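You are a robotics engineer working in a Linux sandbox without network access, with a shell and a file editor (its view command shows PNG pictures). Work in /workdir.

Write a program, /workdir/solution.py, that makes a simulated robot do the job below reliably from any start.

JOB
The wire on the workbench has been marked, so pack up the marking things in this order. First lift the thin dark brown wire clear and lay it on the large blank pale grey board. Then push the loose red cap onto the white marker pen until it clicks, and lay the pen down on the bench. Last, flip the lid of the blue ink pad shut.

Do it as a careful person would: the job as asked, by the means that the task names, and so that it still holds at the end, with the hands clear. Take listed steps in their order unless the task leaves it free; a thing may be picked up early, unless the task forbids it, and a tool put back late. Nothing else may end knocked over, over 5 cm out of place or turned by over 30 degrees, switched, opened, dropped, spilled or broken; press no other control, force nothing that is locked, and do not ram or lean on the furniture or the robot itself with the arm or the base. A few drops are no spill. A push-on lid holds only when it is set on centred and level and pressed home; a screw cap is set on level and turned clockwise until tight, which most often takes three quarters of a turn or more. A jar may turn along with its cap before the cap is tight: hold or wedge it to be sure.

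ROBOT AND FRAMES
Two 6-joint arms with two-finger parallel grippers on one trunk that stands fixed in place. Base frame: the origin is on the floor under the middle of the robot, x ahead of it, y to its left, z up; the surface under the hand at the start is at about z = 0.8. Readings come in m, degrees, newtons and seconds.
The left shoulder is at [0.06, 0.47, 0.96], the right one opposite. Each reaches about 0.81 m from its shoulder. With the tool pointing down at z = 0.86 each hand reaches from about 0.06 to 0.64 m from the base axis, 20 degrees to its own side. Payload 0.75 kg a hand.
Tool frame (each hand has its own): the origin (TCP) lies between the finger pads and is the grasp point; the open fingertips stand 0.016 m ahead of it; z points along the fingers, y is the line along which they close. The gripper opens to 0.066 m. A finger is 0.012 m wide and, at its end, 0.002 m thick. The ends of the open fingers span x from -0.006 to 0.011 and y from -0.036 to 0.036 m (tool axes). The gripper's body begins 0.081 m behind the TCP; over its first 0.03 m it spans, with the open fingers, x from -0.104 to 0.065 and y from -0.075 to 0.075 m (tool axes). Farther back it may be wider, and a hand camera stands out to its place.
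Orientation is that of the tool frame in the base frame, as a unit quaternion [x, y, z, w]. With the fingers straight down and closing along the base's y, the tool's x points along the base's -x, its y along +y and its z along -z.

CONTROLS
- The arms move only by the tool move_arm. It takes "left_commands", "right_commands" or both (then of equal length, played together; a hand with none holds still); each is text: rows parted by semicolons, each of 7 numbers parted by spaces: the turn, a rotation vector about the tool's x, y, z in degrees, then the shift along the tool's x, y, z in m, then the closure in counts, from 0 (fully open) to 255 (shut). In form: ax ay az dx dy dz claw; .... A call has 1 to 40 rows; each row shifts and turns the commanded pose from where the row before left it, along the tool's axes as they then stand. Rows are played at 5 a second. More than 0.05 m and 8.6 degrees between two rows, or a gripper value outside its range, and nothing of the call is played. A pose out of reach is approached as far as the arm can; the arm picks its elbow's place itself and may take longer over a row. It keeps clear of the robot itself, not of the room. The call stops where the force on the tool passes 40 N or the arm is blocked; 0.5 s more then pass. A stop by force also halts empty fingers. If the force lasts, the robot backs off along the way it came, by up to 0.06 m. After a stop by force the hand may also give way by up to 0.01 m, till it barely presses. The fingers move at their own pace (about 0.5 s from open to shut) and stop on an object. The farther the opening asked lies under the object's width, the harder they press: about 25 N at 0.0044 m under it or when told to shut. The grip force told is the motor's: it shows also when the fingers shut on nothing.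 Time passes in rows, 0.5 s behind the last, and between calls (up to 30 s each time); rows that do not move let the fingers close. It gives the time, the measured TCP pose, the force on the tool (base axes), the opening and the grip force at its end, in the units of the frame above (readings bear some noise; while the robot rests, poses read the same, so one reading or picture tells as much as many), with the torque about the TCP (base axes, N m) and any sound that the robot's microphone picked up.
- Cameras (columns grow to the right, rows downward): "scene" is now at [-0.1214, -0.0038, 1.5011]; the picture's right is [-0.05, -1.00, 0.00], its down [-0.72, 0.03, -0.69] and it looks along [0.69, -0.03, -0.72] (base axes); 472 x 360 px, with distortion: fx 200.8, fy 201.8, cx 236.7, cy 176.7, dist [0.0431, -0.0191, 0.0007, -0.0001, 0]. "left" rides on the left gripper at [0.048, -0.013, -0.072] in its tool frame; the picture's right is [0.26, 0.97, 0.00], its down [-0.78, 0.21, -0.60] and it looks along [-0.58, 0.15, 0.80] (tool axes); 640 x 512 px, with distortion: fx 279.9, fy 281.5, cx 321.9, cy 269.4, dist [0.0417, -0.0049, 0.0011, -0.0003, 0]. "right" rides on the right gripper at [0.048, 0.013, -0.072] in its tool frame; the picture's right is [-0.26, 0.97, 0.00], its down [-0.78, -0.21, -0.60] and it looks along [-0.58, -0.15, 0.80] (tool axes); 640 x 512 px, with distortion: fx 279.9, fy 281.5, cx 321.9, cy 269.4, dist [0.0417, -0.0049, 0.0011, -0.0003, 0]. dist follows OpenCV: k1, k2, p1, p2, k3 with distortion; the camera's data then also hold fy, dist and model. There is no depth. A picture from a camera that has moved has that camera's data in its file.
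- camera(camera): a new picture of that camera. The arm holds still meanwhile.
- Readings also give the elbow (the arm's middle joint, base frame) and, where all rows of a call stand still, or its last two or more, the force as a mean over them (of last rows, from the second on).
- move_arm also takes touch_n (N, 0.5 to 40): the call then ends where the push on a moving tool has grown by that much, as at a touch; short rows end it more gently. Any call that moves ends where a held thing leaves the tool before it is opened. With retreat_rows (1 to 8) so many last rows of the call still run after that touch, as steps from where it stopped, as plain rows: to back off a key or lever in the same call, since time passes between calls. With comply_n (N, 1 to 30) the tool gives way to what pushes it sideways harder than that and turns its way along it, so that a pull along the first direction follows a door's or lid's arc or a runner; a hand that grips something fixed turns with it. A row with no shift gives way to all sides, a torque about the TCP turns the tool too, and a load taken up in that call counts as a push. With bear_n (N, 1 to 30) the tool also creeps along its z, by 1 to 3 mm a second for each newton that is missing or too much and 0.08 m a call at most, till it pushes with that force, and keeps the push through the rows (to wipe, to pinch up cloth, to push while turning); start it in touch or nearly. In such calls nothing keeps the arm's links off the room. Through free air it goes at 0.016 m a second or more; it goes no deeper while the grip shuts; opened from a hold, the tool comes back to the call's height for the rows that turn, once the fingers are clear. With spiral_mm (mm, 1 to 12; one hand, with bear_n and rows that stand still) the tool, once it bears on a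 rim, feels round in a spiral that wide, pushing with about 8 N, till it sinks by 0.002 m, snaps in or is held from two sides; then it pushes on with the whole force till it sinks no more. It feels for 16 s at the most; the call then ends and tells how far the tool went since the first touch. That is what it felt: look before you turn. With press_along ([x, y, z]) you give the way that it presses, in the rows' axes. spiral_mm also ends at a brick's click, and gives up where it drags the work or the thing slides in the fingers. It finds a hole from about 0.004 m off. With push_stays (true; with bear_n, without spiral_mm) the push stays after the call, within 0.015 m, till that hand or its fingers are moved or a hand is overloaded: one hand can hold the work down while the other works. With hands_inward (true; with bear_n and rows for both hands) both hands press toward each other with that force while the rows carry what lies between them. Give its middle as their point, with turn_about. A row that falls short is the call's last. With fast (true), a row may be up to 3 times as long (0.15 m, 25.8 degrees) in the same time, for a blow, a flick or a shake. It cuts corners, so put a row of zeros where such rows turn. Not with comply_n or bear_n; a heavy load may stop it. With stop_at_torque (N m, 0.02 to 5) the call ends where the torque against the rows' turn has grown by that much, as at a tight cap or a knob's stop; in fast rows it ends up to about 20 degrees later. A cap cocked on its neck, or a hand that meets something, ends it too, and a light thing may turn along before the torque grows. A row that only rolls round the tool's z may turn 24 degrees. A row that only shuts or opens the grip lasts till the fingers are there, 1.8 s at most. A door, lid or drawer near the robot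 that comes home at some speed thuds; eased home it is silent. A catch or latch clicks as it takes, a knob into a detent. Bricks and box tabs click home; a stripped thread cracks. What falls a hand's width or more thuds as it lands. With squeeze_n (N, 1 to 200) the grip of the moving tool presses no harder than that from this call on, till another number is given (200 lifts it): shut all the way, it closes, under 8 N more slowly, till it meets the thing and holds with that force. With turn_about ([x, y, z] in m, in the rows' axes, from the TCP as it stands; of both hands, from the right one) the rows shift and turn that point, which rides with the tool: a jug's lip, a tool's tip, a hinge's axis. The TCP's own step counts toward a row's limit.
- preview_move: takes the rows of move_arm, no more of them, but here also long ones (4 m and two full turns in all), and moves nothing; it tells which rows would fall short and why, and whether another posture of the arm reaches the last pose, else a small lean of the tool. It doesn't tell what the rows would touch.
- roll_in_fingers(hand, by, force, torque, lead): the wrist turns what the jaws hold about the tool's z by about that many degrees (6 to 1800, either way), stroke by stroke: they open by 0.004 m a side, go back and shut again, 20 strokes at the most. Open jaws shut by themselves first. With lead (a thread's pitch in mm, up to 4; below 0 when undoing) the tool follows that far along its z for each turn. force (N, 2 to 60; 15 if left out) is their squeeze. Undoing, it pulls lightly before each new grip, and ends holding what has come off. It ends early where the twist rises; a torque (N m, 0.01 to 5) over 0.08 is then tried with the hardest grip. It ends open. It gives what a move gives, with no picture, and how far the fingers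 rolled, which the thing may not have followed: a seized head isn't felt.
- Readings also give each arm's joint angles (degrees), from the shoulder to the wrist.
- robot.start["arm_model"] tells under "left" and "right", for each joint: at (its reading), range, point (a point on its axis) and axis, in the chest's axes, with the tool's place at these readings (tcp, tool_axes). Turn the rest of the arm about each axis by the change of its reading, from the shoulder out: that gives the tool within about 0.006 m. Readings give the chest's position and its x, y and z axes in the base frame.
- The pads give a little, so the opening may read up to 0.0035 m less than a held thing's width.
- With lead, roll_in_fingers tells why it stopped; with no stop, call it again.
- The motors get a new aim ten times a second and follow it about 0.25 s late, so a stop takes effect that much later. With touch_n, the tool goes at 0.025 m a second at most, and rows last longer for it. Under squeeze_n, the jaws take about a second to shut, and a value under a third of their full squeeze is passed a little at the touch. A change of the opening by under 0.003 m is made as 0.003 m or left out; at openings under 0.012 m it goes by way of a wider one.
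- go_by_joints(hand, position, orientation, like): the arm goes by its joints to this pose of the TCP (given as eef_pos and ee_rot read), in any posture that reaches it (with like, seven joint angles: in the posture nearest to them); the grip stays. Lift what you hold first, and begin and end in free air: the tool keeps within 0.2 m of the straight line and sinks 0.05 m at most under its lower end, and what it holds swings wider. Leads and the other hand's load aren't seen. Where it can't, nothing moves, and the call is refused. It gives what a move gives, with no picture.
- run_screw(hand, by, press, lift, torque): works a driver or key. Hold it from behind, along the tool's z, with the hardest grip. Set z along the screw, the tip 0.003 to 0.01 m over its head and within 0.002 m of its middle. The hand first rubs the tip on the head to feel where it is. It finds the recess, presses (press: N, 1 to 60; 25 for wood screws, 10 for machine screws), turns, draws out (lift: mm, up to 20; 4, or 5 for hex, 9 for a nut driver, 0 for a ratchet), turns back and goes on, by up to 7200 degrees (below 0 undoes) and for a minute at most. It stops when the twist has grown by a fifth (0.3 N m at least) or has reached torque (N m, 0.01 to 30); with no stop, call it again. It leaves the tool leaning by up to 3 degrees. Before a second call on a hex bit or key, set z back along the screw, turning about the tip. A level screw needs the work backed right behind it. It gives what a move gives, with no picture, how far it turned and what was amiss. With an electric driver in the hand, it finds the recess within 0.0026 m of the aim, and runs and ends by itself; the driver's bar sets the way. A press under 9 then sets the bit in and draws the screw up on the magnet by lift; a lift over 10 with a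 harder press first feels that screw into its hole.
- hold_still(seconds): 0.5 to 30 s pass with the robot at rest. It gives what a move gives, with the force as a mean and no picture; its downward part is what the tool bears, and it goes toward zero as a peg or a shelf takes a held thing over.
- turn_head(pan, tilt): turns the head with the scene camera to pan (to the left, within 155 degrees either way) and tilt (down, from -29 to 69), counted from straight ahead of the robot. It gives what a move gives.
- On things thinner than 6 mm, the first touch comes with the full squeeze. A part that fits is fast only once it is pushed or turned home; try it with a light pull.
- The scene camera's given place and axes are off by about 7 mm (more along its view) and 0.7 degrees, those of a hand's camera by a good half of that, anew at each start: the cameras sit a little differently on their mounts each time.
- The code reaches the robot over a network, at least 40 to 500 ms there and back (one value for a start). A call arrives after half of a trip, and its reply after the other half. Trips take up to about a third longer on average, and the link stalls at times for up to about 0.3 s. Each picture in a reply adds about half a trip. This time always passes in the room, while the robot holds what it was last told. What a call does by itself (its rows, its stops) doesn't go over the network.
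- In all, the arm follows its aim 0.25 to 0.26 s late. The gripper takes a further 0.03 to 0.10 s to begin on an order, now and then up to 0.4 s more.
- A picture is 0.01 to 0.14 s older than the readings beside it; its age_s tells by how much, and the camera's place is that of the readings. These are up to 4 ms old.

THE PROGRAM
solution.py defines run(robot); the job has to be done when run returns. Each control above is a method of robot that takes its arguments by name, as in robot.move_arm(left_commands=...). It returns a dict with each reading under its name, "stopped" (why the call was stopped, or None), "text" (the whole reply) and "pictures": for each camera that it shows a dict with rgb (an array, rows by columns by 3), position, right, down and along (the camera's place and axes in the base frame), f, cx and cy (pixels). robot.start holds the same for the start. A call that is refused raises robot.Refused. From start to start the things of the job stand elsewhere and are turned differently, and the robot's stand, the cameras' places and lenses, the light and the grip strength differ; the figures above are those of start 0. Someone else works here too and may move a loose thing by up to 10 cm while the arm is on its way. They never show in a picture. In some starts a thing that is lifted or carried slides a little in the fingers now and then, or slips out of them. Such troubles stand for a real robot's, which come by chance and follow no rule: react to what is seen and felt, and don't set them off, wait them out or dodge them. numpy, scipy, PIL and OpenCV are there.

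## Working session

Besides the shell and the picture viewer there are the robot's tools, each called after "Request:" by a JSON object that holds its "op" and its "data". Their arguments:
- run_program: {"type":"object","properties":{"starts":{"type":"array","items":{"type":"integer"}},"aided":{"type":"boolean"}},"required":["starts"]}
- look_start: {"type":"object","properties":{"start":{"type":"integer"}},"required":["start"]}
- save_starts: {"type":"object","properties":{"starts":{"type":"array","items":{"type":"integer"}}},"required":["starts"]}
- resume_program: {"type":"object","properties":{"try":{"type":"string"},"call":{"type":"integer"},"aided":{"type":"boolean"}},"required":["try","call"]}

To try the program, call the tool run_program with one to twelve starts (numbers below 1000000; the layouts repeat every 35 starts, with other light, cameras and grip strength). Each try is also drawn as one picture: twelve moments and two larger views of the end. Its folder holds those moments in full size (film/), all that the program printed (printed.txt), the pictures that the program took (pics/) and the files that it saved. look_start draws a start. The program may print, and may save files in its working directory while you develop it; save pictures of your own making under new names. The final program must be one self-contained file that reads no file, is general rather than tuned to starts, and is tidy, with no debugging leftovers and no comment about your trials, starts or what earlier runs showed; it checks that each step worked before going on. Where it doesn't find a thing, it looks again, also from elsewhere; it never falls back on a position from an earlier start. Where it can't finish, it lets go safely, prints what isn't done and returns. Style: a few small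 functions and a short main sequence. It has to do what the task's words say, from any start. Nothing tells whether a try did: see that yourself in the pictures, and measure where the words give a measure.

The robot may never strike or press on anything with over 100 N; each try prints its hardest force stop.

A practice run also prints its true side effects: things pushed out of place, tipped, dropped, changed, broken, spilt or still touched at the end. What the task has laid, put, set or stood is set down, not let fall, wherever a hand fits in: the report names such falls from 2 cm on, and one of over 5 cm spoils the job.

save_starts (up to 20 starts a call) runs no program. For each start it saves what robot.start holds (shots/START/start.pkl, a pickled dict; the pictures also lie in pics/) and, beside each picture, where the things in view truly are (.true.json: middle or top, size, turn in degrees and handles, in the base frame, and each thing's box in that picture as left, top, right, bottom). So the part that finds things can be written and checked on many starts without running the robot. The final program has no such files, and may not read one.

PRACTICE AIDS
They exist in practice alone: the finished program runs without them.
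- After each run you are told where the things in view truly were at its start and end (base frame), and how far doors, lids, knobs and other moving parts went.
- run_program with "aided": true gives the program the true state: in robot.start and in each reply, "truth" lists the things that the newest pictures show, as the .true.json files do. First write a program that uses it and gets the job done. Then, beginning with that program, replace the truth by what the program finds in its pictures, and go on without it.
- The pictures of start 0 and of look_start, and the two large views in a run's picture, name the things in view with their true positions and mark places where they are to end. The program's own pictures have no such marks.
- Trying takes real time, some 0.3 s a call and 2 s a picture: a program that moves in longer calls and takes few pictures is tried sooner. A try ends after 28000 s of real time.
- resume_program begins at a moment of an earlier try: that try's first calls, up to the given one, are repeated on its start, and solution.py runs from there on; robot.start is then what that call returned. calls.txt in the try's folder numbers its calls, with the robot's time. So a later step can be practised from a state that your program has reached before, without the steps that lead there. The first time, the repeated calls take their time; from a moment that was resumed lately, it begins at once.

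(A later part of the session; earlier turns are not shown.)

View /workdir/runs/003_start0/film.png

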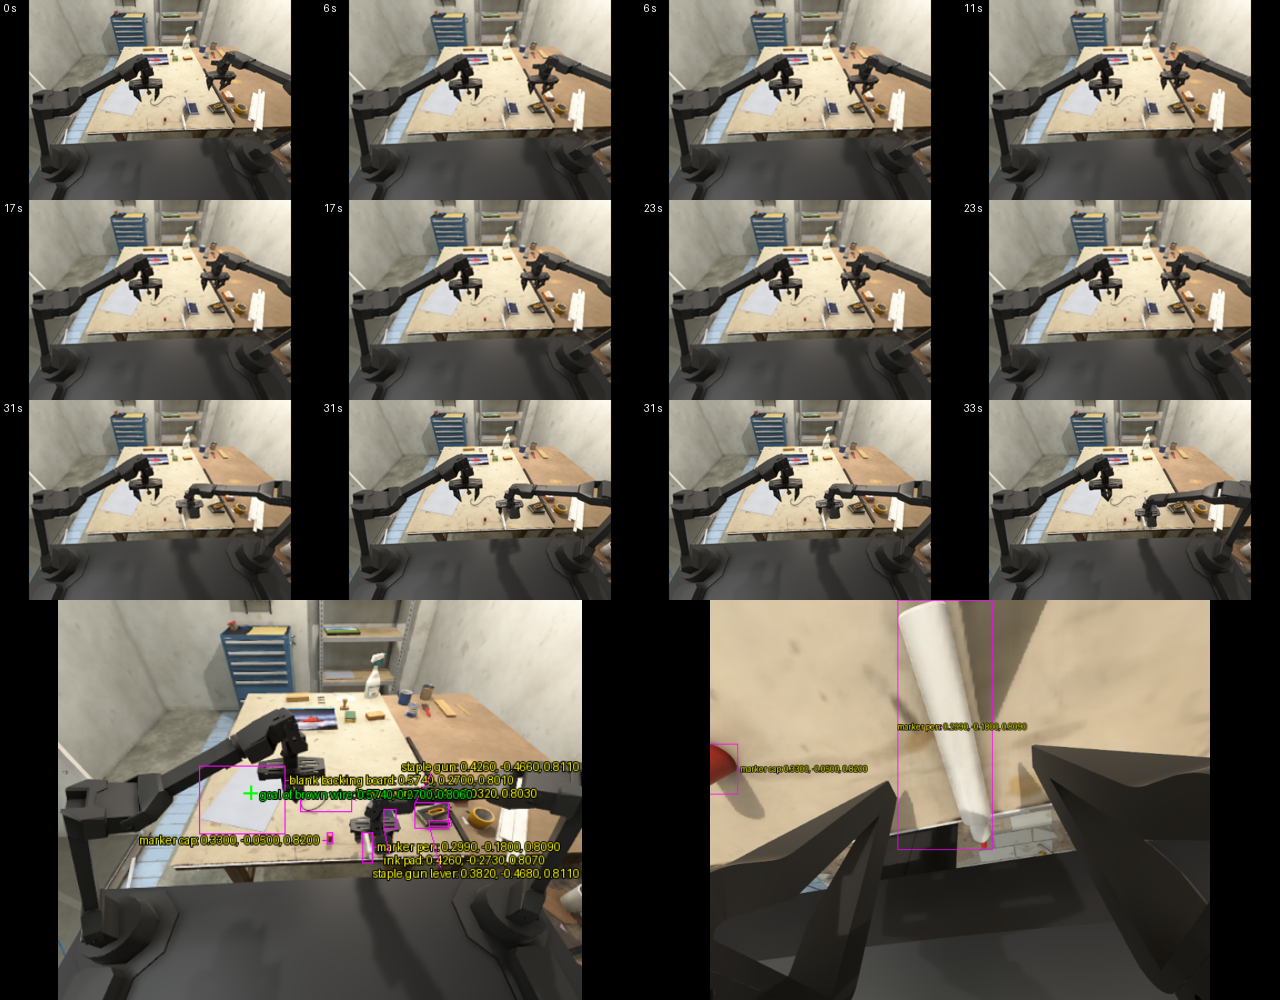

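```bash
cd /workdir; cat > dev/lib.py <<'E'
import numpy as np, cv2, pickle
from scipy.spatial.transform import Rotation as Rot
UP=np.array([0,0,1.]); BENCH=0.8
SHOULDER={'left':np.array([.06,.47,.96]),'right':np.array([.06,-.47,.96])}
def unit(v):
    v=np.asarray(v,float); return v/np.linalg.norm(v)
def heading(deg): return np.array([np.cos(np.radians(deg)),np.sin(np.radians(deg)),0])
def turn(axis,deg): return Rot.from_rotvec(unit(axis)*np.radians(deg)).as_matrix()
def attitude(head,lean=0):
    """fingers down, camera looking along heading, fingers leaning toward heading by lean"""
    h=heading(head); R=np.column_stack([-h,np.cross(UP,h),-UP])
    return turn(R[:,1],-lean)@R
class Hand:
    def __init__(s,bot,side): s.bot=bot; s.side=side; s.claw=0
    @property
    def p(s): return np.array(s.bot.state[s.side+'_eef_pos'])
    @property
    def R(s): return Rot.from_quat(s.bot.state[s.side+'_ee_rot']).as_matrix()
    @property
    def opening(s): return s.bot.state[s.side+'_opening']
    @property
    def force(s): return np.array(s.bot.state[s.side+'_ft_force'])
    def rows(s,way,step=0.03,deg=7.5,n=None):
        p,R=s.p,s.R; out=[]
        for q,Q in way:
            Q=R if Q is None else Q
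            rv=Rot.from_matrix(R.T@Q).as_rotvec()
            k=n or max(1,int(np.ceil(max(np.linalg.norm(q-p)/step,np.degrees(np.linalg.norm(rv))/deg))))
            for i in range(k):
                d=R.T@(q-p)/(k-i); p=p+R@d; R=R@Rot.from_rotvec(rv/k).as_matrix()
                out.append(' '.join('%.3f'%a for a in np.degrees(rv/k))+' '+' '.join('%.5f'%a for a in d)+' %d'%s.claw)
        return out
    def play(s,rows,**kw):
        for i in range(0,len(rows),40):
            r=s.bot.call('move_arm',**{s.side+'_commands':';'.join(rows[i:i+40])},**kw)
            if r['stopped']: print('stopped:',r['stopped']); break
        return r
    def go(s,p,R=None,step=0.03,fix=0,tol=0.001,**kw):
        R=s.R if R is None else R; p=np.array(p,float)
        r=s.play(s.rows([(p,R)],step),**kw)
        for _ in range(fix):
            if r['stopped'] or (np.linalg.norm(s.p-p)<tol and Rot.from_matrix(s.R.T@R).magnitude()<0.008): break
            r=s.play(s.rows([(p,R)],step),**kw)
        return r
    def jump(s,p,R,**kw):
        return s.bot.call('go_by_joints',hand=s.side,position=[float(a) for a in p],orientation=[float(a) for a in Rot.from_matrix(R).as_quat()],**kw)
    def grip(s,width,**kw):
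        s.claw=int(round(255*(1-np.clip(width/0.066,0,1))))
        return s.play(['0 0 0 0 0 0 %d'%s.claw],**kw)
    def look(s,tag=''): return s.bot.look(s.side,tag)
    def show(s,tag=''):
        print(tag,s.side,'t',s.bot.state['t'],s.p,'z',s.R[:,2].round(3),'x',s.R[:,0].round(3),'F',s.force,'open',s.opening,'grip',s.bot.state[s.side+'_grip_force'],'j',s.bot.state[s.side+'_joint angles'])
class Bot:
    def __init__(s,robot):
        s.robot=robot; s.state=dict(robot.start); s.left=Hand(s,'left'); s.right=Hand(s,'right'); s.n=0; s.truth={}
        s.note(robot.start)
    def note(s,r):
        for t in r.get('truth',[]): s.truth[t['name']]=t
    def call(s,name,**kw):
        r=getattr(s.robot,name)(**kw); s.state.update(r); s.note(r)
        for l in r['text'].split('\n'):
            if not l.startswith(('t:','left_','right_','chest','head','left joints','right joints','taken')): print('   >>',l[:300])
        return r
    def look(s,cam,tag=''):
        r=s.call('camera',camera=cam); p=r['pictures'][cam]; s.n+=1
        pickle.dump({'pic':p,'state':{k:v for k,v in s.state.items() if k not in('pictures','text')},'truth':r.get('truth')},open(f'{s.n:03d}_{cam}_{tag}.pkl','wb'))
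        return p
    def tell(s,*names):
        for n in names:
            print('   truth',{k:v for k,v in s.truth[n].items() if k not in ('box','size')})
E
cat > dev/mont.py <<'E'
import sys,pickle,glob,numpy as np,cv2
# mont.py cols scale files...
cols=int(sys.argv[1]); sc=float(sys.argv[2]); fs=sys.argv[3:]
ims=[]
for f in fs:
    im=pickle.load(open(f,'rb'))['pic']['rgb'][...,::-1].copy() if f.endswith('pkl') else cv2.imread(f)
    c=np.zeros((512,640,3),np.uint8); 
    if im.shape[0]>512 or im.shape[1]>640:
        k=min(512/im.shape[0],640/im.shape[1]); im=cv2.resize(im,None,fx=k,fy=k,interpolation=cv2.INTER_AREA)
    c[:im.shape[0],:im.shape[1]]=im
    c=cv2.resize(c,None,fx=sc,fy=sc,interpolation=cv2.INTER_AREA if sc<1 else cv2.INTER_CUBIC)
    cv2.putText(c,'/'.join(f.split('/')[-2:])[-36:-4],(3,14),0,0.45,(0,255,255),1); ims.append(c)
while len(ims)%cols: ims.append(ims[0]*0)
cv2.imwrite('/workdir/dev/m.png',np.vstack([np.hstack(ims[i:i+cols]) for i in range(0,len(ims),cols)]))
E
cat > solution.py <<'E'
import sys; sys.path.insert(0,'/workdir/dev')
from lib import *
def run(robot):
    b=Bot(robot); L,R=b.left,b.right
    pen=np.array(b.truth['marker pen']['centre']); cap=np.array(b.truth['marker cap']['centre'])
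    R.jump(pen+[0,0,.13],attitude(180)); R.show()
    R.go(pen+[-.02,0,.05],attitude(180),fix=2); R.look('pen_a')
    R.go(pen+[-.05,0,.02],attitude(180),fix=2); R.look('pen_b')
    R.go(pen+[0.015,0,.02],attitude(180),fix=2); R.look('pen_c')
    R.go(pen+[0.015,0,.0],attitude(180),step=0.004,touch_n=4); R.show('touch'); R.look('pen_d')
    R.grip(0); R.show('grip'); R.look('pen_e'); b.tell('marker pen')
    R.go(R.p+[0,0,.1]); R.show('lift'); R.look('pen_f'); b.tell('marker pen')
    A=attitude(-62,25)
    L.jump(cap+[0,0,.13],A); L.show()
    L.go(cap+[0,0,.01]-.05*A[:,2],A,fix=2); L.look('cap_a')
    L.go(cap+[0,0,.01],A,fix=2); L.look('cap_b'); L.show()
    L.grip(0); L.show('grip'); L.look('cap_c'); b.tell('marker cap')
    L.go(L.p+[0,0,.15]); L.look('cap_d'); b.tell('marker cap')
    b.look('scene')
E
```

```text
(no output)
```

Request:
{"op": "run_program", "data": {"starts": [3], "aided": true}}

```text
start 3: the program ran to its end; ended at 26 s after 33 calls; force stops 0; side effects: marker/cap is still touched; picture: runs/004_start3/film.png
truly, at the start (base frame, m): brown wire middle [0.524, -0.032, 0.803]; blank backing board middle [0.503, 0.234, 0.801], turned -158.0 degrees; marker pen middle [0.299, -0.18, 0.809], turned -90.0 degrees; ink pad lid middle [0.624, -0.306, 0.84], turned to 110.1 degrees (shut 0.0, open 179.0); marker cap middle [0.33, -0.05, 0.82], turned -90.0 degrees; staple gun lever middle [0.382, -0.468, 0.811], turned to -0.0 degrees (shut 0.0, open 26.0); staple gun middle [0.426, -0.466, 0.811], turned -73.0 degrees; magazine catch middle [0.456, -0.529, 0.811], turned to -0.0 degrees (shut 0.0, open 28.0); ink pad middle [0.6, -0.355, 0.807], turned -26.0 degrees
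truly, at the end (base frame, m): brown wire middle [0.524, -0.032, 0.803]; blank backing board middle [0.503, 0.234, 0.801], turned -158.0 degrees; marker pen middle [0.299, -0.171, 0.809], turned -95.0 degrees; ink pad lid middle [0.624, -0.306, 0.84], turned to 110.1 degrees (shut 0.0, open 179.0); marker cap middle [0.328, -0.048, 0.954], turned -88.0 degrees; staple gun middle [0.426, -0.466, 0.811], turned -73.0 degrees; staple gun lever middle [0.382, -0.468, 0.811], turned to -0.0 degrees (shut 0.0, open 26.0); ink pad middle [0.6, -0.355, 0.807], turned -26.0 degrees; magazine catch middle [0.456, -0.529, 0.811], turned to -0.0 degrees (shut 0.0, open 28.0)
truly, parts that move: ink pad lid turns from 0 (shut) to 179 (open) degrees: 110.1 at the start, 110.1 to 110.1 on the way, 110.1 at the end; staple gun lever turns from 0 (shut) to 26 (open) degrees: -0 at the start, -0 to -0 on the way, -0 at the end; magazine catch turns from 0 (shut) to 28 (open) degrees: -0 at the start, -0 to -0 on the way, -0 at the end
 right t 2.9 [ 0.2996 -0.1813  0.9378] z [-0.004 -0.004 -1.   ] x [ 1.    -0.01  -0.004] F [2.4 1.  4.9] open 0.0661 grip 0.1 j [50.3, 7.5, 0.0, 104.5, 0.0, 68.3, -129.2]
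   >> stopped in row 3 (right hand): the force on the tool changed by as much as was asked; the commanded pose now lies on the row's line, as far along as the tool got
stopped: stopped in row 3 (right hand): the force on the tool changed by as much as was asked; the commanded pose now lies on the row's line, as far along as the tool got
touch right t 12.5 [ 0.3148 -0.1801  0.8275] z [-0.002 -0.002 -1.   ] x [ 1.    -0.004 -0.002] F [ 1.3  1.8 -2.2] open 0.0661 grip 0.1 j [48.7, 19.9, 0.0, 110.5, 0.0, 49.7, -131.1]
grip right t 13.8 [ 0.3154 -0.1791  0.8321] z [ 0.006  0.008 -1.   ] x [ 1.    -0.004  0.006] F [2.1 2.8 5.7] open 0.0 grip 22.3 j [48.7, 19.2, 0.0, 110.6, 0.1, 49.7, -131.2]
   truth {'name': 'marker pen', 'centre': [0.3, -0.173, 0.809], 'yaw': -95.0, 'tilt': 90, 'foot_top_z': [0.797, 0.821]}
lift right t 15.3 [ 0.3125 -0.1826  0.9143] z [-0.02  -0.022 -1.   ] x [ 1.    -0.004 -0.02 ] F [ 1.   0.  -8.1] open 0.0 grip 23.0 j [48.7, 11.3, 0.0, 104.1, 0.0, 66.2, -131.1]
   truth {'name': 'marker pen', 'centre': [0.299, -0.171, 0.809], 'yaw': -95.0, 'tilt': 90, 'foot_top_z': [0.797, 0.822]}
 left t 17.2 [ 0.3307 -0.0484  0.9458] z [ 0.193 -0.364 -0.911] x [-0.431  0.803 -0.411] F [ 2.6 -4.4  6.4] open 0.0661 grip 0.1 j [62.5, 31.6, 0.0, 69.2, -0.2, 54.9, 0.8]
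 left t 22.6 [ 0.3296 -0.0524  0.8284] z [ 0.193 -0.377 -0.906] x [-0.42   0.802 -0.424] F [ 3.1 -9.2  2.6] open 0.0661 grip 0.0 j [62.7, 40.1, 0.0, 78.2, 0.1, 36.7, 0.1]
grip left t 24.0 [ 0.3295 -0.0514  0.8269] z [ 0.194 -0.376 -0.906] x [-0.419  0.803 -0.424] F [-0.9  1.5  0.1] open 0.0164 grip 33.1 j [62.6, 40.1, 0.0, 78.4, 0.1, 36.4, 0.1]
   truth {'name': 'marker cap', 'centre': [0.33, -0.049, 0.822], 'yaw': -87.0, 'tilt': 4, 'foot_top_z': [0.801, 0.842]}
   truth {'name': 'marker cap', 'centre': [0.328, -0.048, 0.953], 'yaw': -88.0, 'tilt': 5, 'foot_top_z': [0.933, 0.974]}
```

```bash
cd /workdir; python3 dev/mont.py 3 1 runs/004_start3/00[1-5]*.pkl runs/004_start3/00[7-9]*.pkl runs/004_start3/010*.pkl
```

```text
(no output)
```

View /workdir/dev/m.png

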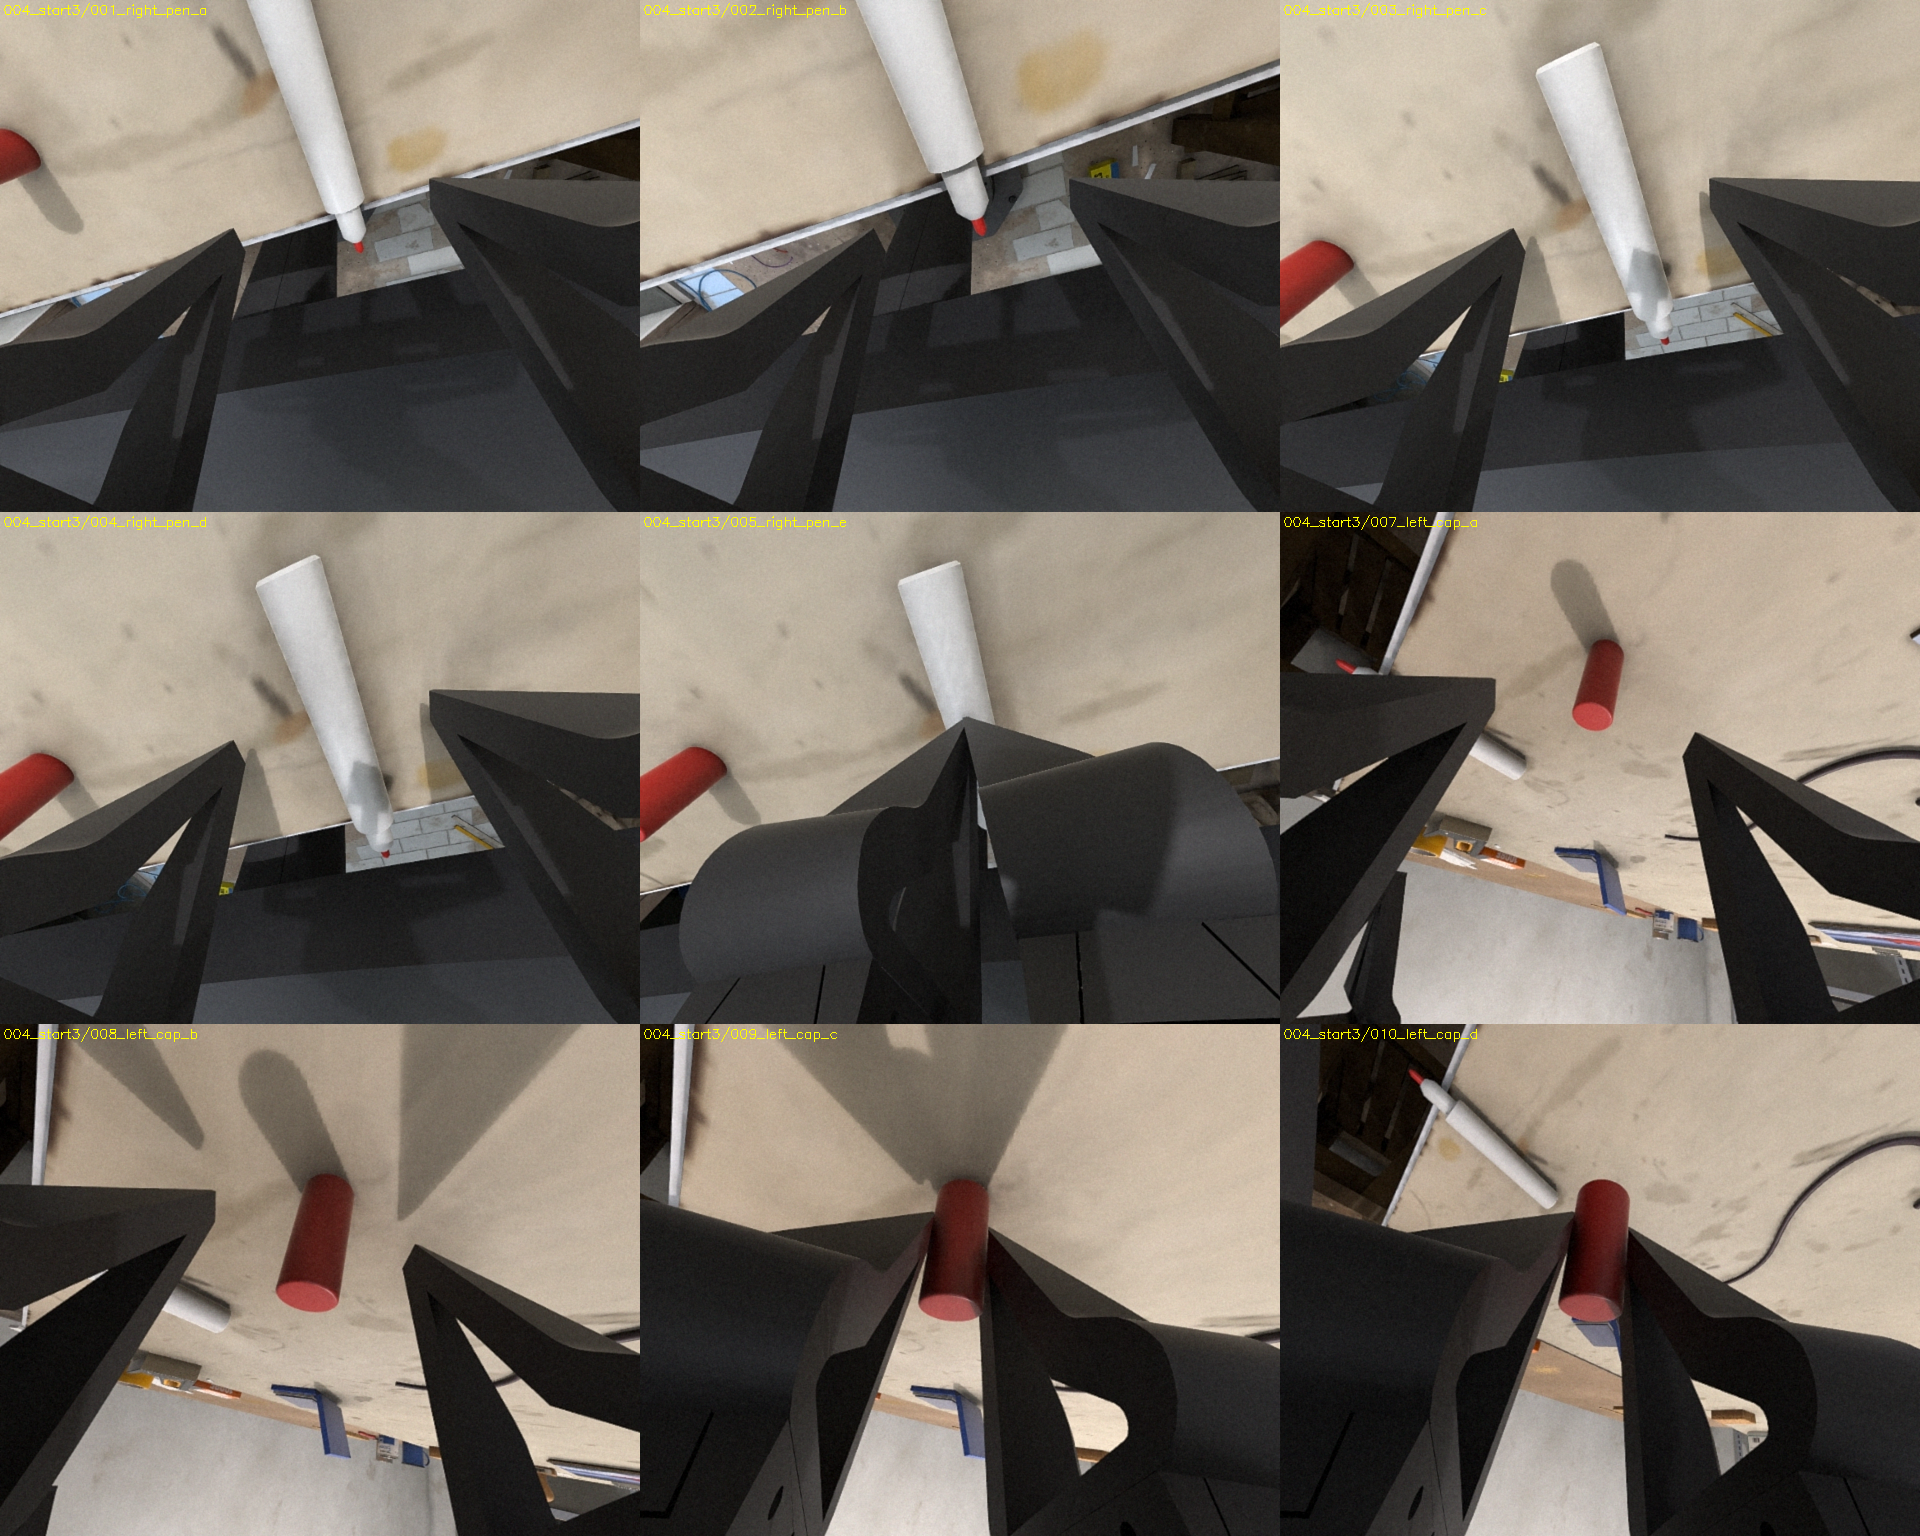

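```bash
cd /workdir; cat > solution.py <<'E'
import sys; sys.path.insert(0,'/workdir/dev')
from lib import *
def bear(h,n,rows=8,along=None,**kw):
    if along is not None: kw['press_along']=[float(a) for a in h.R.T@np.array(along)]
    return h.play(['0 0 0 0 0 0 %d'%h.claw]*rows,bear_n=n,**kw)
def run(robot):
    b=Bot(robot); L,R=b.left,b.right
    pen=np.array(b.truth['marker pen']['centre']); cap=np.array(b.truth['marker cap']['centre'])
    R.jump(pen+[0,0,.13],attitude(180)); R.show(); R.look('pen_a'); pen=np.array(b.truth['marker pen']['centre'])
    R.claw=100
    R.go(pen+[0.003,0,.025],attitude(180),fix=1); R.show(); R.look('pen_b')
    bear(R,3); R.show('touch')
    bear(R,3,4); R.show('touch2');  R.look('pen_d')
    R.grip(0); R.show('grip'); R.look('pen_e'); b.tell('marker pen')
    R.go(R.p+[0,0,.1]); R.show('lift'); R.look('pen_f'); b.tell('marker pen')
    A=attitude(-62,25)
    L.jump(cap+[0,0,.13],A); L.show(); L.look('cap_a'); cap=np.array(b.truth['marker cap']['centre'])
    L.go(cap+[0,0,.012],A,fix=2); L.look('cap_b'); L.show()
    L.grip(0); L.show('grip'); b.tell('marker cap')
    capax=L.R.T@np.array([0,0,-1.])
    L.go(L.p+[0,0.1,.18]); L.look('cap_d'); b.tell('marker cap')
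    RR=attitude(50,65); P=np.array([.36,-.09,.925]); a=-RR[:,0]
    R.go(R.p,attitude(50)); R.show(); R.go(P,RR,fix=2); R.show(); 
    RL=turn(RR[:,1],25)@attitude(-40,25)
    print(RL@capax,a)
    L.go(P+a*.12,RL,fix=1); L.show()
    L.go(P+a*.105,RL,fix=2); L.show(); L.look('meet'); R.look('meet'); b.look('scene'); b.tell('marker cap','marker pen')
E
```

```text
(no output)
```

Request:
{"op": "run_program", "data": {"starts": [3,5], "aided": true}}

```text
start 3: the program ran to its end; ended at 33 s after 33 calls; force stops 0; side effects: marker was pushed out of place; marker is still touched; marker/cap is still touched; picture: runs/005_start3/film.png
truly, at the start (base frame, m): brown wire middle [0.524, -0.032, 0.803]; blank backing board middle [0.503, 0.234, 0.801], turned -158.0 degrees; marker pen middle [0.299, -0.18, 0.809], turned -90.0 degrees; ink pad lid middle [0.624, -0.306, 0.84], turned to 110.1 degrees (shut 0.0, open 179.0); marker cap middle [0.33, -0.05, 0.82], turned -90.0 degrees; staple gun lever middle [0.382, -0.468, 0.811], turned to -0.0 degrees (shut 0.0, open 26.0); staple gun middle [0.426, -0.466, 0.811], turned -73.0 degrees; magazine catch middle [0.456, -0.529, 0.811], turned to -0.0 degrees (shut 0.0, open 28.0); ink pad middle [0.6, -0.355, 0.807], turned -26.0 degrees
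truly, at the end (base frame, m): brown wire middle [0.524, -0.032, 0.803]; blank backing board middle [0.503, 0.234, 0.801], turned -158.0 degrees; marker pen middle [0.348, -0.115, 0.926], turned 69.0 degrees; ink pad lid middle [0.624, -0.306, 0.84], turned to 110.1 degrees (shut 0.0, open 179.0); marker cap middle [0.385, -0.06, 1.006], turned -65.0 degrees; staple gun middle [0.426, -0.466, 0.811], turned -73.0 degrees; ink pad middle [0.6, -0.355, 0.807], turned -26.0 degrees; staple gun lever middle [0.382, -0.468, 0.811], turned to -0.0 degrees (shut 0.0, open 26.0); staple magazine middle [0.462, -0.486, 0.811], slid to 0.0003 (shut 0.0, open 0.09); board offcut middle [0.493, -0.483, 0.801], turned -90.0 degrees; magazine catch middle [0.456, -0.529, 0.811], turned to -0.0 degrees (shut 0.0, open 28.0)
truly, parts that move: ink pad lid turns from 0 (shut) to 179 (open) degrees: 110.1 at the start, 110.1 to 110.1 on the way, 110.1 at the end; staple gun lever turns from 0 (shut) to 26 (open) degrees: -0 at the start, -0 to -0 on the way, -0 at the end; magazine catch turns from 0 (shut) to 28 (open) degrees: -0 at the start, -0 to -0 on the way, -0 at the end; staple magazine slides from 0 (shut) to 90 (open) mm: 0.3 at the start, 0.3 to 0.3 on the way, 0.3 at the end
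032 -0.999] x [ 1.     0.008 -0.024] F [-0.4  0.9 -9.1] open 0.0168 grip 32.8 j [50.4, 11.7, 0.0, 106.7, -0.1, 63.9, -130.1]
   truth {'name': 'marker pen', 'centre': [0.296, -0.178, 0.894], 'yaw': -102.0, 'tilt': 89, 'foot_top_z': [0.882, 0.906]}
 left t 13.4 [ 0.3304 -0.0488  0.9458] z [ 0.195 -0.361 -0.912] x [-0.437  0.8   -0.41 ] F [ 1.9 -3.2  5.4] open 0.0661 grip 0.1 j [62.6, 31.8, 0.0, 68.9, -0.6, 55.2, 1.5]
 left t 16.5 [ 0.3297 -0.0502  0.8306] z [ 0.198 -0.375 -0.906] x [-0.42   0.802 -0.424] F [-1.3  2.7  3.6] open 0.0661 grip 0.1 j [62.6, 39.6, 0.0, 78.7, -0.2, 36.7, 0.5]
grip left t 17.9 [ 0.331  -0.0493  0.8302] z [ 0.203 -0.372 -0.906] x [-0.428  0.798 -0.423] F [ 1.2 -2.8  3.5] open 0.0164 grip 32.7 j [62.6, 39.6, 0.0, 78.7, -1.0, 36.7, 1.5]
   truth {'name': 'marker cap', 'centre': [0.332, -0.049, 0.821], 'yaw': -89.0, 'tilt': 4, 'foot_top_z': [0.8, 0.841]}
   truth {'name': 'marker cap', 'centre': [0.332, 0.05, 0.985], 'yaw': -89.0, 'tilt': 4, 'foot_top_z': [0.964, 1.006]}
 right t 24.1 [ 0.2998 -0.1811  0.9032] z [-0.001  0.002 -1.   ] x [-0.641 -0.768 -0.001] F [ 7.2  9.6 -4. ] open 0.0168 grip 33.0 j [50.2, 10.1, 0.0, 108.1, 0.1, 61.8, -0.1]
   >> right hand out of reach, approached as far as the arm can: row 7 (row 7: the arm can't take that pose from this posture; short by 0.009 m and 5.0 degrees)
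   >> right hand out of reach, approached as far as the arm can: row 1 (row 1: the arm can't take that pose from this posture; short by 0.01 m and 5.0 degrees)
   >> right hand out of reach, approached as far as the arm can: row 1 (row 1: the arm can't take that pose from this posture; short by 0.01 m and 6.0 degrees)
 right t 27.7 [ 0.3437 -0.1158  0.9284] z [ 0.475  0.567 -0.673] x [-0.436 -0.513 -0.74 ] F [2.5 5.8 1.1] open 0.0168 grip 33.0 j [51.9, 3.3, 0.0, 126.8, -31.9, 2.7, 33.4]
[-0.27415396 -0.32520846 -0.90502987] [0.27165378 0.32374437 0.90630779]
 left t 30.0 [ 0.393  -0.0534  1.032 ] z [ 0.076 -0.565 -0.822] x [-0.812  0.443 -0.38 ] F [-16.8  19.4  -7.6] open 0.0164 grip 33.4 j [52.2, 34.8, 0.0, 50.7, 18.4, 64.8, 14.6]
 left t 32.4 [ 0.3871 -0.0566  1.0123] z [ 0.067 -0.557 -0.828] x [-0.81   0.454 -0.371] F [-1.4  0.5 -2.2] open 0.0164 grip 32.7 j [52.9, 34.9, 0.0, 54.1, 18.7, 62.0, 13.7]
   truth {'name': 'marker cap', 'centre': [0.385, -0.06, 1.006], 'yaw': -65.0, 'tilt': 29, 'foot_top_z': [0.983, 1.029]}
   truth {'name': 'marker pen', 'centre': [0.348, -0.115, 0.926], 'yaw': 69.0, 'tilt': 42, 'foot_top_z': [0.872, 0.98]}

start 5: the program ran to its end; ended at 36 s after 32 calls; force stops 0; side effects: marker was pushed out of place; marker is still touched; marker/cap is still touched; picture: runs/005_start5/film.png
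truly, at the start (base frame, m): brown wire middle [0.574, -0.032, 0.803]; blank backing board middle [0.59, 0.268, 0.801], turned -105.0 degrees; marker pen middle [0.349, -0.18, 0.809], turned -90.0 degrees; ink pad lid middle [0.54, -0.284, 0.84], turned to 110.1 degrees (shut 0.0, open 179.0); marker cap middle [0.38, -0.05, 0.82], turned -90.0 degrees; ink pad middle [0.594, -0.276, 0.807], turned 98.0 degrees; staple gun middle [0.476, -0.466, 0.811], turned -73.0 degrees; staple gun lever middle [0.432, -0.468, 0.811], turned to -0.0 degrees (shut 0.0, open 26.0); magazine catch middle [0.506, -0.529, 0.811], turned to -0.0 degrees (shut 0.0, open 28.0)
truly, at the end (base frame, m): brown wire middle [0.574, -0.032, 0.803]; blank backing board middle [0.59, 0.268, 0.801], turned -105.0 degrees; marker pen middle [0.36, -0.109, 0.926], turned 67.0 degrees; ink pad lid middle [0.54, -0.284, 0.84], turned to 110.1 degrees (shut 0.0, open 179.0); marker cap middle [0.393, -0.054, 1.003], turned -61.0 degrees; ink pad middle [0.594, -0.276, 0.807], turned 98.0 degrees; staple gun middle [0.476, -0.466, 0.811], turned -73.0 degrees
truly, parts that move: ink pad lid turns from 0 (shut) to 179 (open) degrees: 110.1 at the start, 110.1 to 110.1 on the way, 110.1 at the end; staple gun lever turns from 0 (shut) to 26 (open) degrees: -0 at the start, -0 to -0 on the way, -0 at the end; magazine catch turns from 0 (shut) to 28 (open) degrees: -0 at the start, -0 to -0 on the way, -0 at the end
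-0.028 -0.999] x [ 0.999  0.008 -0.034] F [  0.6  -1.6 -10.1] open 0.0171 grip 28.6 j [44.8, 17.2, 0.0, 99.5, 0.2, 65.8, -135.7]
   truth {'name': 'marker pen', 'centre': [0.343, -0.177, 0.89], 'yaw': -97.0, 'tilt': 88, 'foot_top_z': [0.877, 0.903]}
 left t 14.8 [ 0.3812 -0.0475  0.9368] z [ 0.19  -0.352 -0.917] x [-0.439  0.805 -0.399] F [ 5.4 -6.9  3. ] open 0.0661 grip 0.0 j [57.6, 38.2, 0.0, 59.3, 1.9, 59.2, -4.5]
 left t 17.4 [ 0.38   -0.0504  0.8311] z [ 0.2   -0.376 -0.905] x [-0.422  0.8   -0.425] F [-0.3  1.7  4.3] open 0.0661 grip 0.0 j [57.8, 44.2, 0.0, 69.7, 2.8, 41.1, -6.1]
grip left t 19.0 [ 0.379  -0.0512  0.8295] z [ 0.195 -0.379 -0.904] x [-0.423  0.799 -0.427] F [-7.1 11.5  3.1] open 0.0165 grip 28.2 j [57.9, 44.4, 0.0, 69.8, 3.1, 40.8, -6.2]
   truth {'name': 'marker cap', 'centre': [0.384, -0.048, 0.82], 'yaw': -86.0, 'tilt': 2, 'foot_top_z': [0.8, 0.841]}
   truth {'name': 'marker cap', 'centre': [0.382, 0.05, 0.979], 'yaw': -86.0, 'tilt': 2, 'foot_top_z': [0.959, 1.0]}
 right t 25.6 [ 0.3496 -0.1844  0.8984] z [ 0.     0.004 -1.   ] x [-0.641 -0.768 -0.004] F [13.5 12.5 -1.6] open 0.0168 grip 27.9 j [44.6, 15.6, 0.0, 101.1, 0.1, 63.1, -5.7]
   >> right hand out of reach, approached as far as the arm can: row 7 (row 7: the arm can't take that pose from this posture; short by 0.005 m and 3.0 degrees)
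   >> right hand out of reach, approached as far as the arm can: row 1 (row 1: the arm can't take that pose from this posture; short by 0.008 m and 6.0 degrees)
   >> right hand out of reach, approached as far as the arm can: row 1 (row 1: the arm can't take that pose from this posture; short by 0.009 m and 6.0 degrees)
 right t 29.5 [ 0.3561 -0.1143  0.9214] z [ 0.477  0.573 -0.666] x [-0.425 -0.513 -0.746] F [ 8.5 11.6 -3.1] open 0.0168 grip 28.1 j [50.3, 5.6, 0.0, 125.7, -14.5, 0.6, 14.4]
[-0.27223091 -0.31758316 -0.90831232] [0.27165378 0.32374437 0.90630779]
 left t 32.1 [ 0.3913 -0.0535  1.0391] z [ 0.079 -0.571 -0.817] x [-0.808  0.443 -0.387] F [ 2.6 -2.   6.7] open 0.0165 grip 28.3 j [52.4, 34.4, 0.0, 50.1, 18.3, 65.3, 14.8]
 left t 34.7 [ 0.3874 -0.0558  1.0135] z [ 0.07  -0.559 -0.826] x [-0.809  0.453 -0.375] F [-4.2  4.5 -4.2] open 0.0165 grip 28.2 j [52.9, 34.7, 0.0, 54.1, 18.5, 62.0, 13.8]
   truth {'name': 'marker cap', 'centre': [0.393, -0.054, 1.003], 'yaw': -61.0, 'tilt': 22, 'foot_top_z': [0.98, 1.026]}
   truth {'name': 'marker pen', 'centre': [0.36, -0.109, 0.926], 'yaw': 67.0, 'tilt': 40, 'foot_top_z': [0.872, 0.98]}
```

```bash
cd /workdir; head -12 runs/005_start3/printed.txt | cut -c1-260; head -9 runs/005_start5/printed.txt | cut -c1-260; python3 dev/mont.py 3 1 runs/005_start3/00[3]*.pkl runs/005_start3/005*.pkl runs/005_start3/009*.pkl runs/005_start3/01[01]*.pkl runs/005_start5/009*.pkl
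```

```text
 right t 2.9 [ 0.299  -0.1812  0.9382] z [-0.006 -0.006 -1.   ] x [ 1.    -0.01  -0.006] F [2.  0.6 5.4] open 0.0661 grip 0.1 j [50.4, 7.5, 0.0, 104.4, 0.0, 68.6, -129.1]
 right t 5.2 [ 0.3013 -0.1798  0.8322] z [ 0.004  0.    -1.   ] x [1.    0.006 0.004] F [0.9 1.8 5.6] open 0.0399 grip 0.1 j [50.3, 17.9, 0.0, 112.6, -0.2, 49.3, -130.0]
touch right t 7.5 [ 0.3013 -0.18    0.8218] z [ 0.004  0.002 -1.   ] x [1.    0.006 0.004] F [1.6 1.3 6.4] open 0.0399 grip 0.2 j [50.3, 19.3, 0.0, 113.1, -0.2, 47.4, -130.0]
touch2 right t 8.9 [ 0.3017 -0.1797  0.8165] z [ 0.004  0.002 -1.   ] x [1.    0.006 0.004] F [1.6 1.6 6.5] open 0.0399 grip 0.0 j [50.3, 20.0, 0.0, 113.3, -0.2, 46.5, -130.0]
grip right t 10.0 [ 0.3013 -0.18    0.8155] z [ 0.002  0.    -1.   ] x [1.    0.006 0.002] F [-1.8 -3.1  4.2] open 0.0168 grip 32.9 j [50.3, 20.1, 0.0, 113.3, -0.2, 46.5, -130.0]
   truth {'name': 'marker pen', 'centre': [0.299, -0.177, 0.809], 'yaw': -95.0, 'tilt': 90, 'foot_top_z': [0.799, 0.82]}
lift right t 11.5 [ 0.2993 -0.1813  0.8995] z [-0.024 -0.032 -0.999] x [ 1.     0.008 -0.024] F [-0.4  0.9 -9.1] open 0.0168 grip 32.8 j [50.4, 11.7, 0.0, 106.7, -0.1, 63.9, -130.1]
   truth {'name': 'marker pen', 'centre': [0.296, -0.178, 0.894], 'yaw': -102.0, 'tilt': 89, 'foot_top_z': [0.882, 0.906]}
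 left t 13.4 [ 0.3304 -0.0488  0.9458] z [ 0.195 -0.361 -0.912] x [-0.437  0.8   -0.41 ] F [ 1.9 -3.2  5.4] open 0.0661 grip 0.1 j [62.6, 31.8, 0.0, 68.9, -0.6, 55.2, 1.5]
 left t 16.5 [ 0.3297 -0.0502  0.8306] z [ 0.198 -0.375 -0.906] x [-0.42   0.802 -0.424] F [-1.3  2.7  3.6] open 0.0661 grip 0.1 j [62.6, 39.6, 0.0, 78.7, -0.2, 36.7, 0.5]
grip left t 17.9 [ 0.331  -0.0493  0.8302] z [ 0.203 -0.372 -0.906] x [-0.428  0.798 -0.423] F [ 1.2 -2.8  3.5] open 0.0164 grip 32.7 j [62.6, 39.6, 0.0, 78.7, -1.0, 36.7, 1.5]
   truth {'name': 'marker cap', 'centre': [0.332, -0.049, 0.821], 'yaw': -89.0, 'tilt': 4, 'foot_top_z': [0.8, 0.841]}
 right t 3.1 [ 0.3492 -0.1803  0.9377] z [-0.004 -0.006 -1.   ] x [ 1.    -0.008 -0.004] F [3.4 3.1 5.9] open 0.0661 grip 0.1 j [45.1, 13.5, 0.0, 96.1, -0.1, 70.8, -134.6]
 right t 5.7 [ 0.3499 -0.1804  0.8295] z [-0.002 -0.004 -1.   ] x [ 1.     0.008 -0.002] F [4.  4.4 2.7] open 0.04 grip 0.1 j [45.0, 23.2, 0.0, 104.4, -0.1, 52.6, -135.4]
touch right t 8.2 [ 0.3509 -0.1806  0.8204] z [-0.002  0.002 -1.   ] x [ 1.     0.008 -0.002] F [1.4 2.9 6.8] open 0.04 grip 0.0 j [44.8, 24.2, 0.0, 104.8, 0.2, 50.9, -135.8]
touch2 right t 9.7 [ 0.3509 -0.1808  0.8158] z [-0.004  0.002 -1.   ] x [ 1.     0.008 -0.004] F [-1.8 -2.2 11.3] open 0.0403 grip 1.5 j [44.8, 24.8, 0.0, 105.0, 0.2, 50.3, -135.8]
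grip right t 11.1 [ 0.3522 -0.1861  0.8151] z [-0.008 -0.012 -1.   ] x [ 1.     0.002 -0.008] F [ 1.7 -2.5 19.1] open 0.0171 grip 28.8 j [44.3, 24.8, 0.0, 105.1, -0.3, 50.9, -135.7]
   truth {'name': 'marker pen', 'centre': [0.349, -0.179, 0.81], 'yaw': -89.0, 'tilt': 90, 'foot_top_z': [0.799, 0.821]}
lift right t 12.8 [ 0.3464 -0.1844  0.895 ] z [-0.034 -0.028 -0.999] x [ 0.999  0.008 -0.034] F [  0.6  -1.6 -10.1] open 0.0171 grip 28.6 j [44.8, 17.2, 0.0, 99.5, 0.2, 65.8, -135.7]
   truth {'name': 'marker pen', 'centre': [0.343, -0.177, 0.89], 'yaw': -97.0, 'tilt': 88, 'foot_top_z': [0.877, 0.903]}
 left t 14.8 [ 0.3812 -0.0475  0.9368] z [ 0.19  -0.352 -0.917] x [-0.439  0.805 -0.399] F [ 5.4 -6.9  3. ] open 0.0661 grip 0.0 j [57.6, 38.2, 0.0, 59.3, 1.9, 59.2, -4.5]
```

View /workdir/dev/m.png

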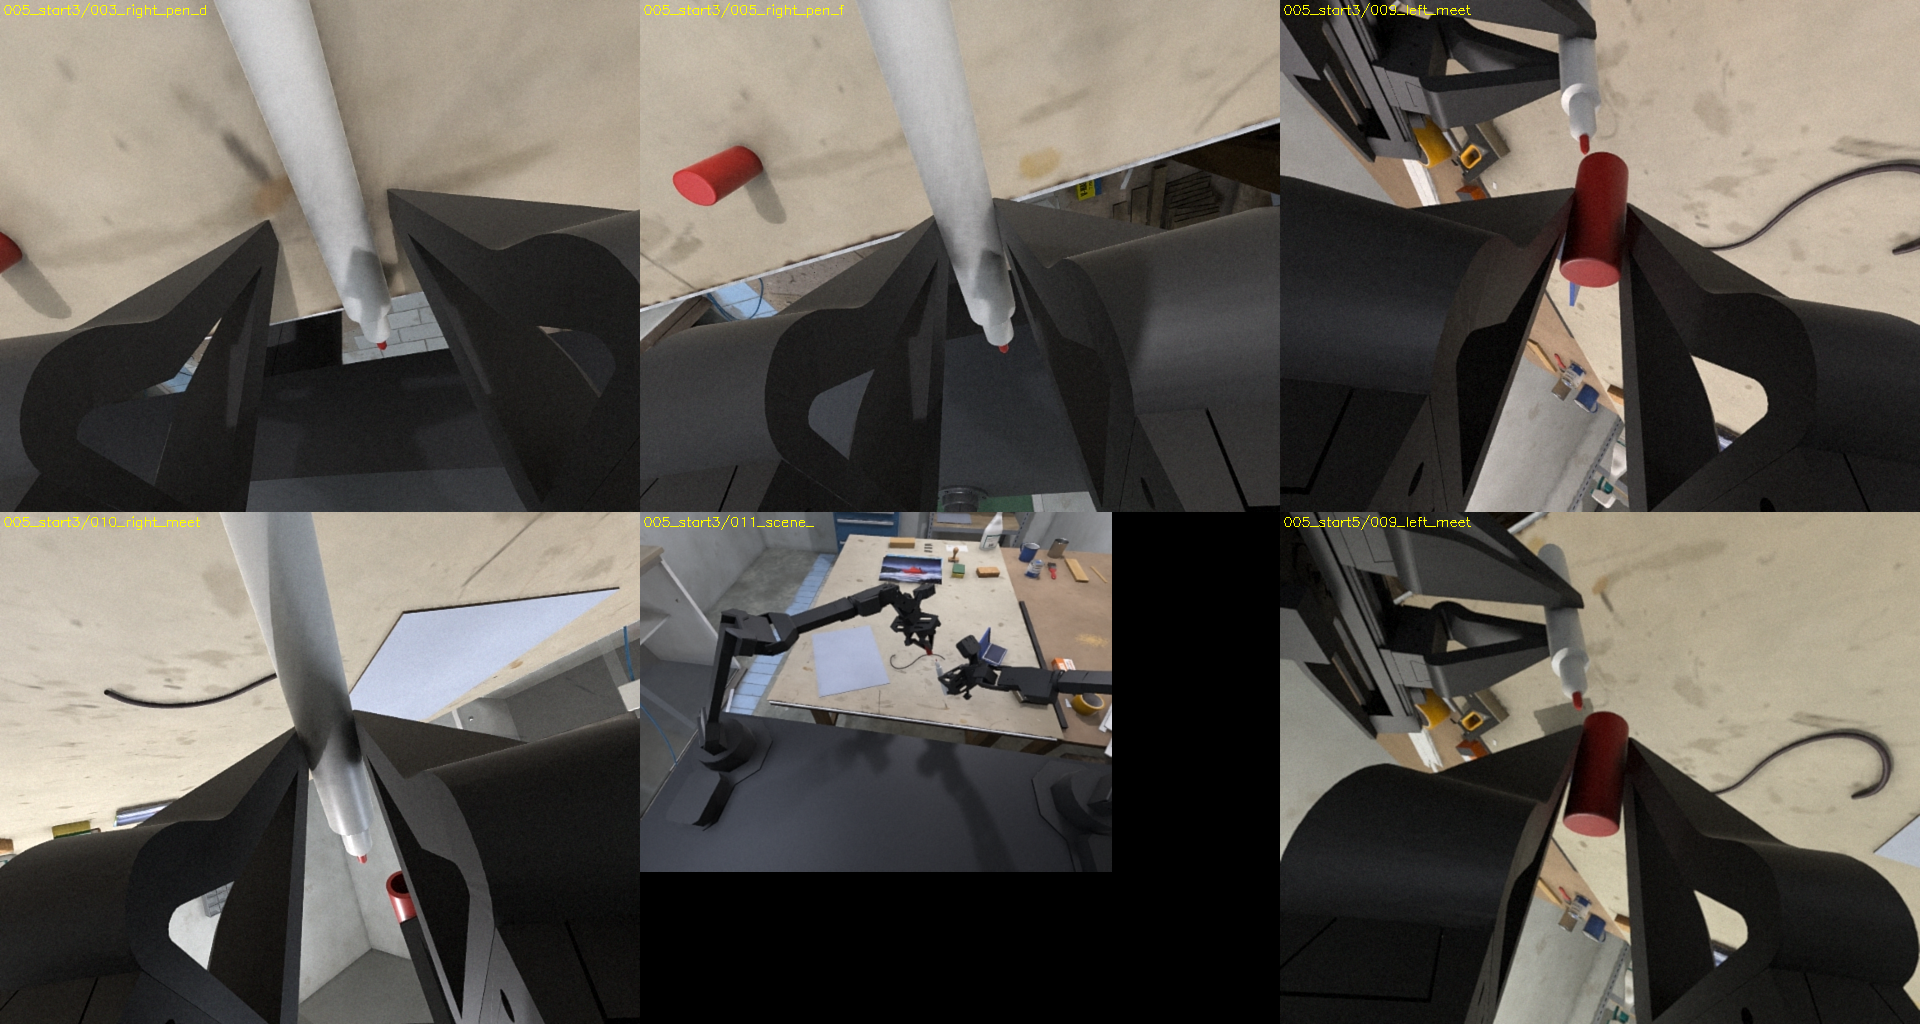

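```bash
cd /workdir; python3 - <<'E'
import pickle,cv2,numpy as np
def crop(f,x,y,w=120,h=150,k=4):
    im=pickle.load(open(f,'rb'))['pic']['rgb'][...,::-1]
    return cv2.resize(im[y:y+h,x:x+w],None,fx=k,fy=k,interpolation=cv2.INTER_CUBIC)
cv2.imwrite('dev/m.png',np.hstack([crop('runs/004_start3/002_right_pen_b.pkl',260,110),crop('runs/004_start3/010_left_cap_d.pkl',115,25),crop('runs/005_start3/009_left_meet.pkl',245,30),crop('runs/005_start3/010_right_meet.pkl',310,290)]))
E
```

```text
(no output)
```

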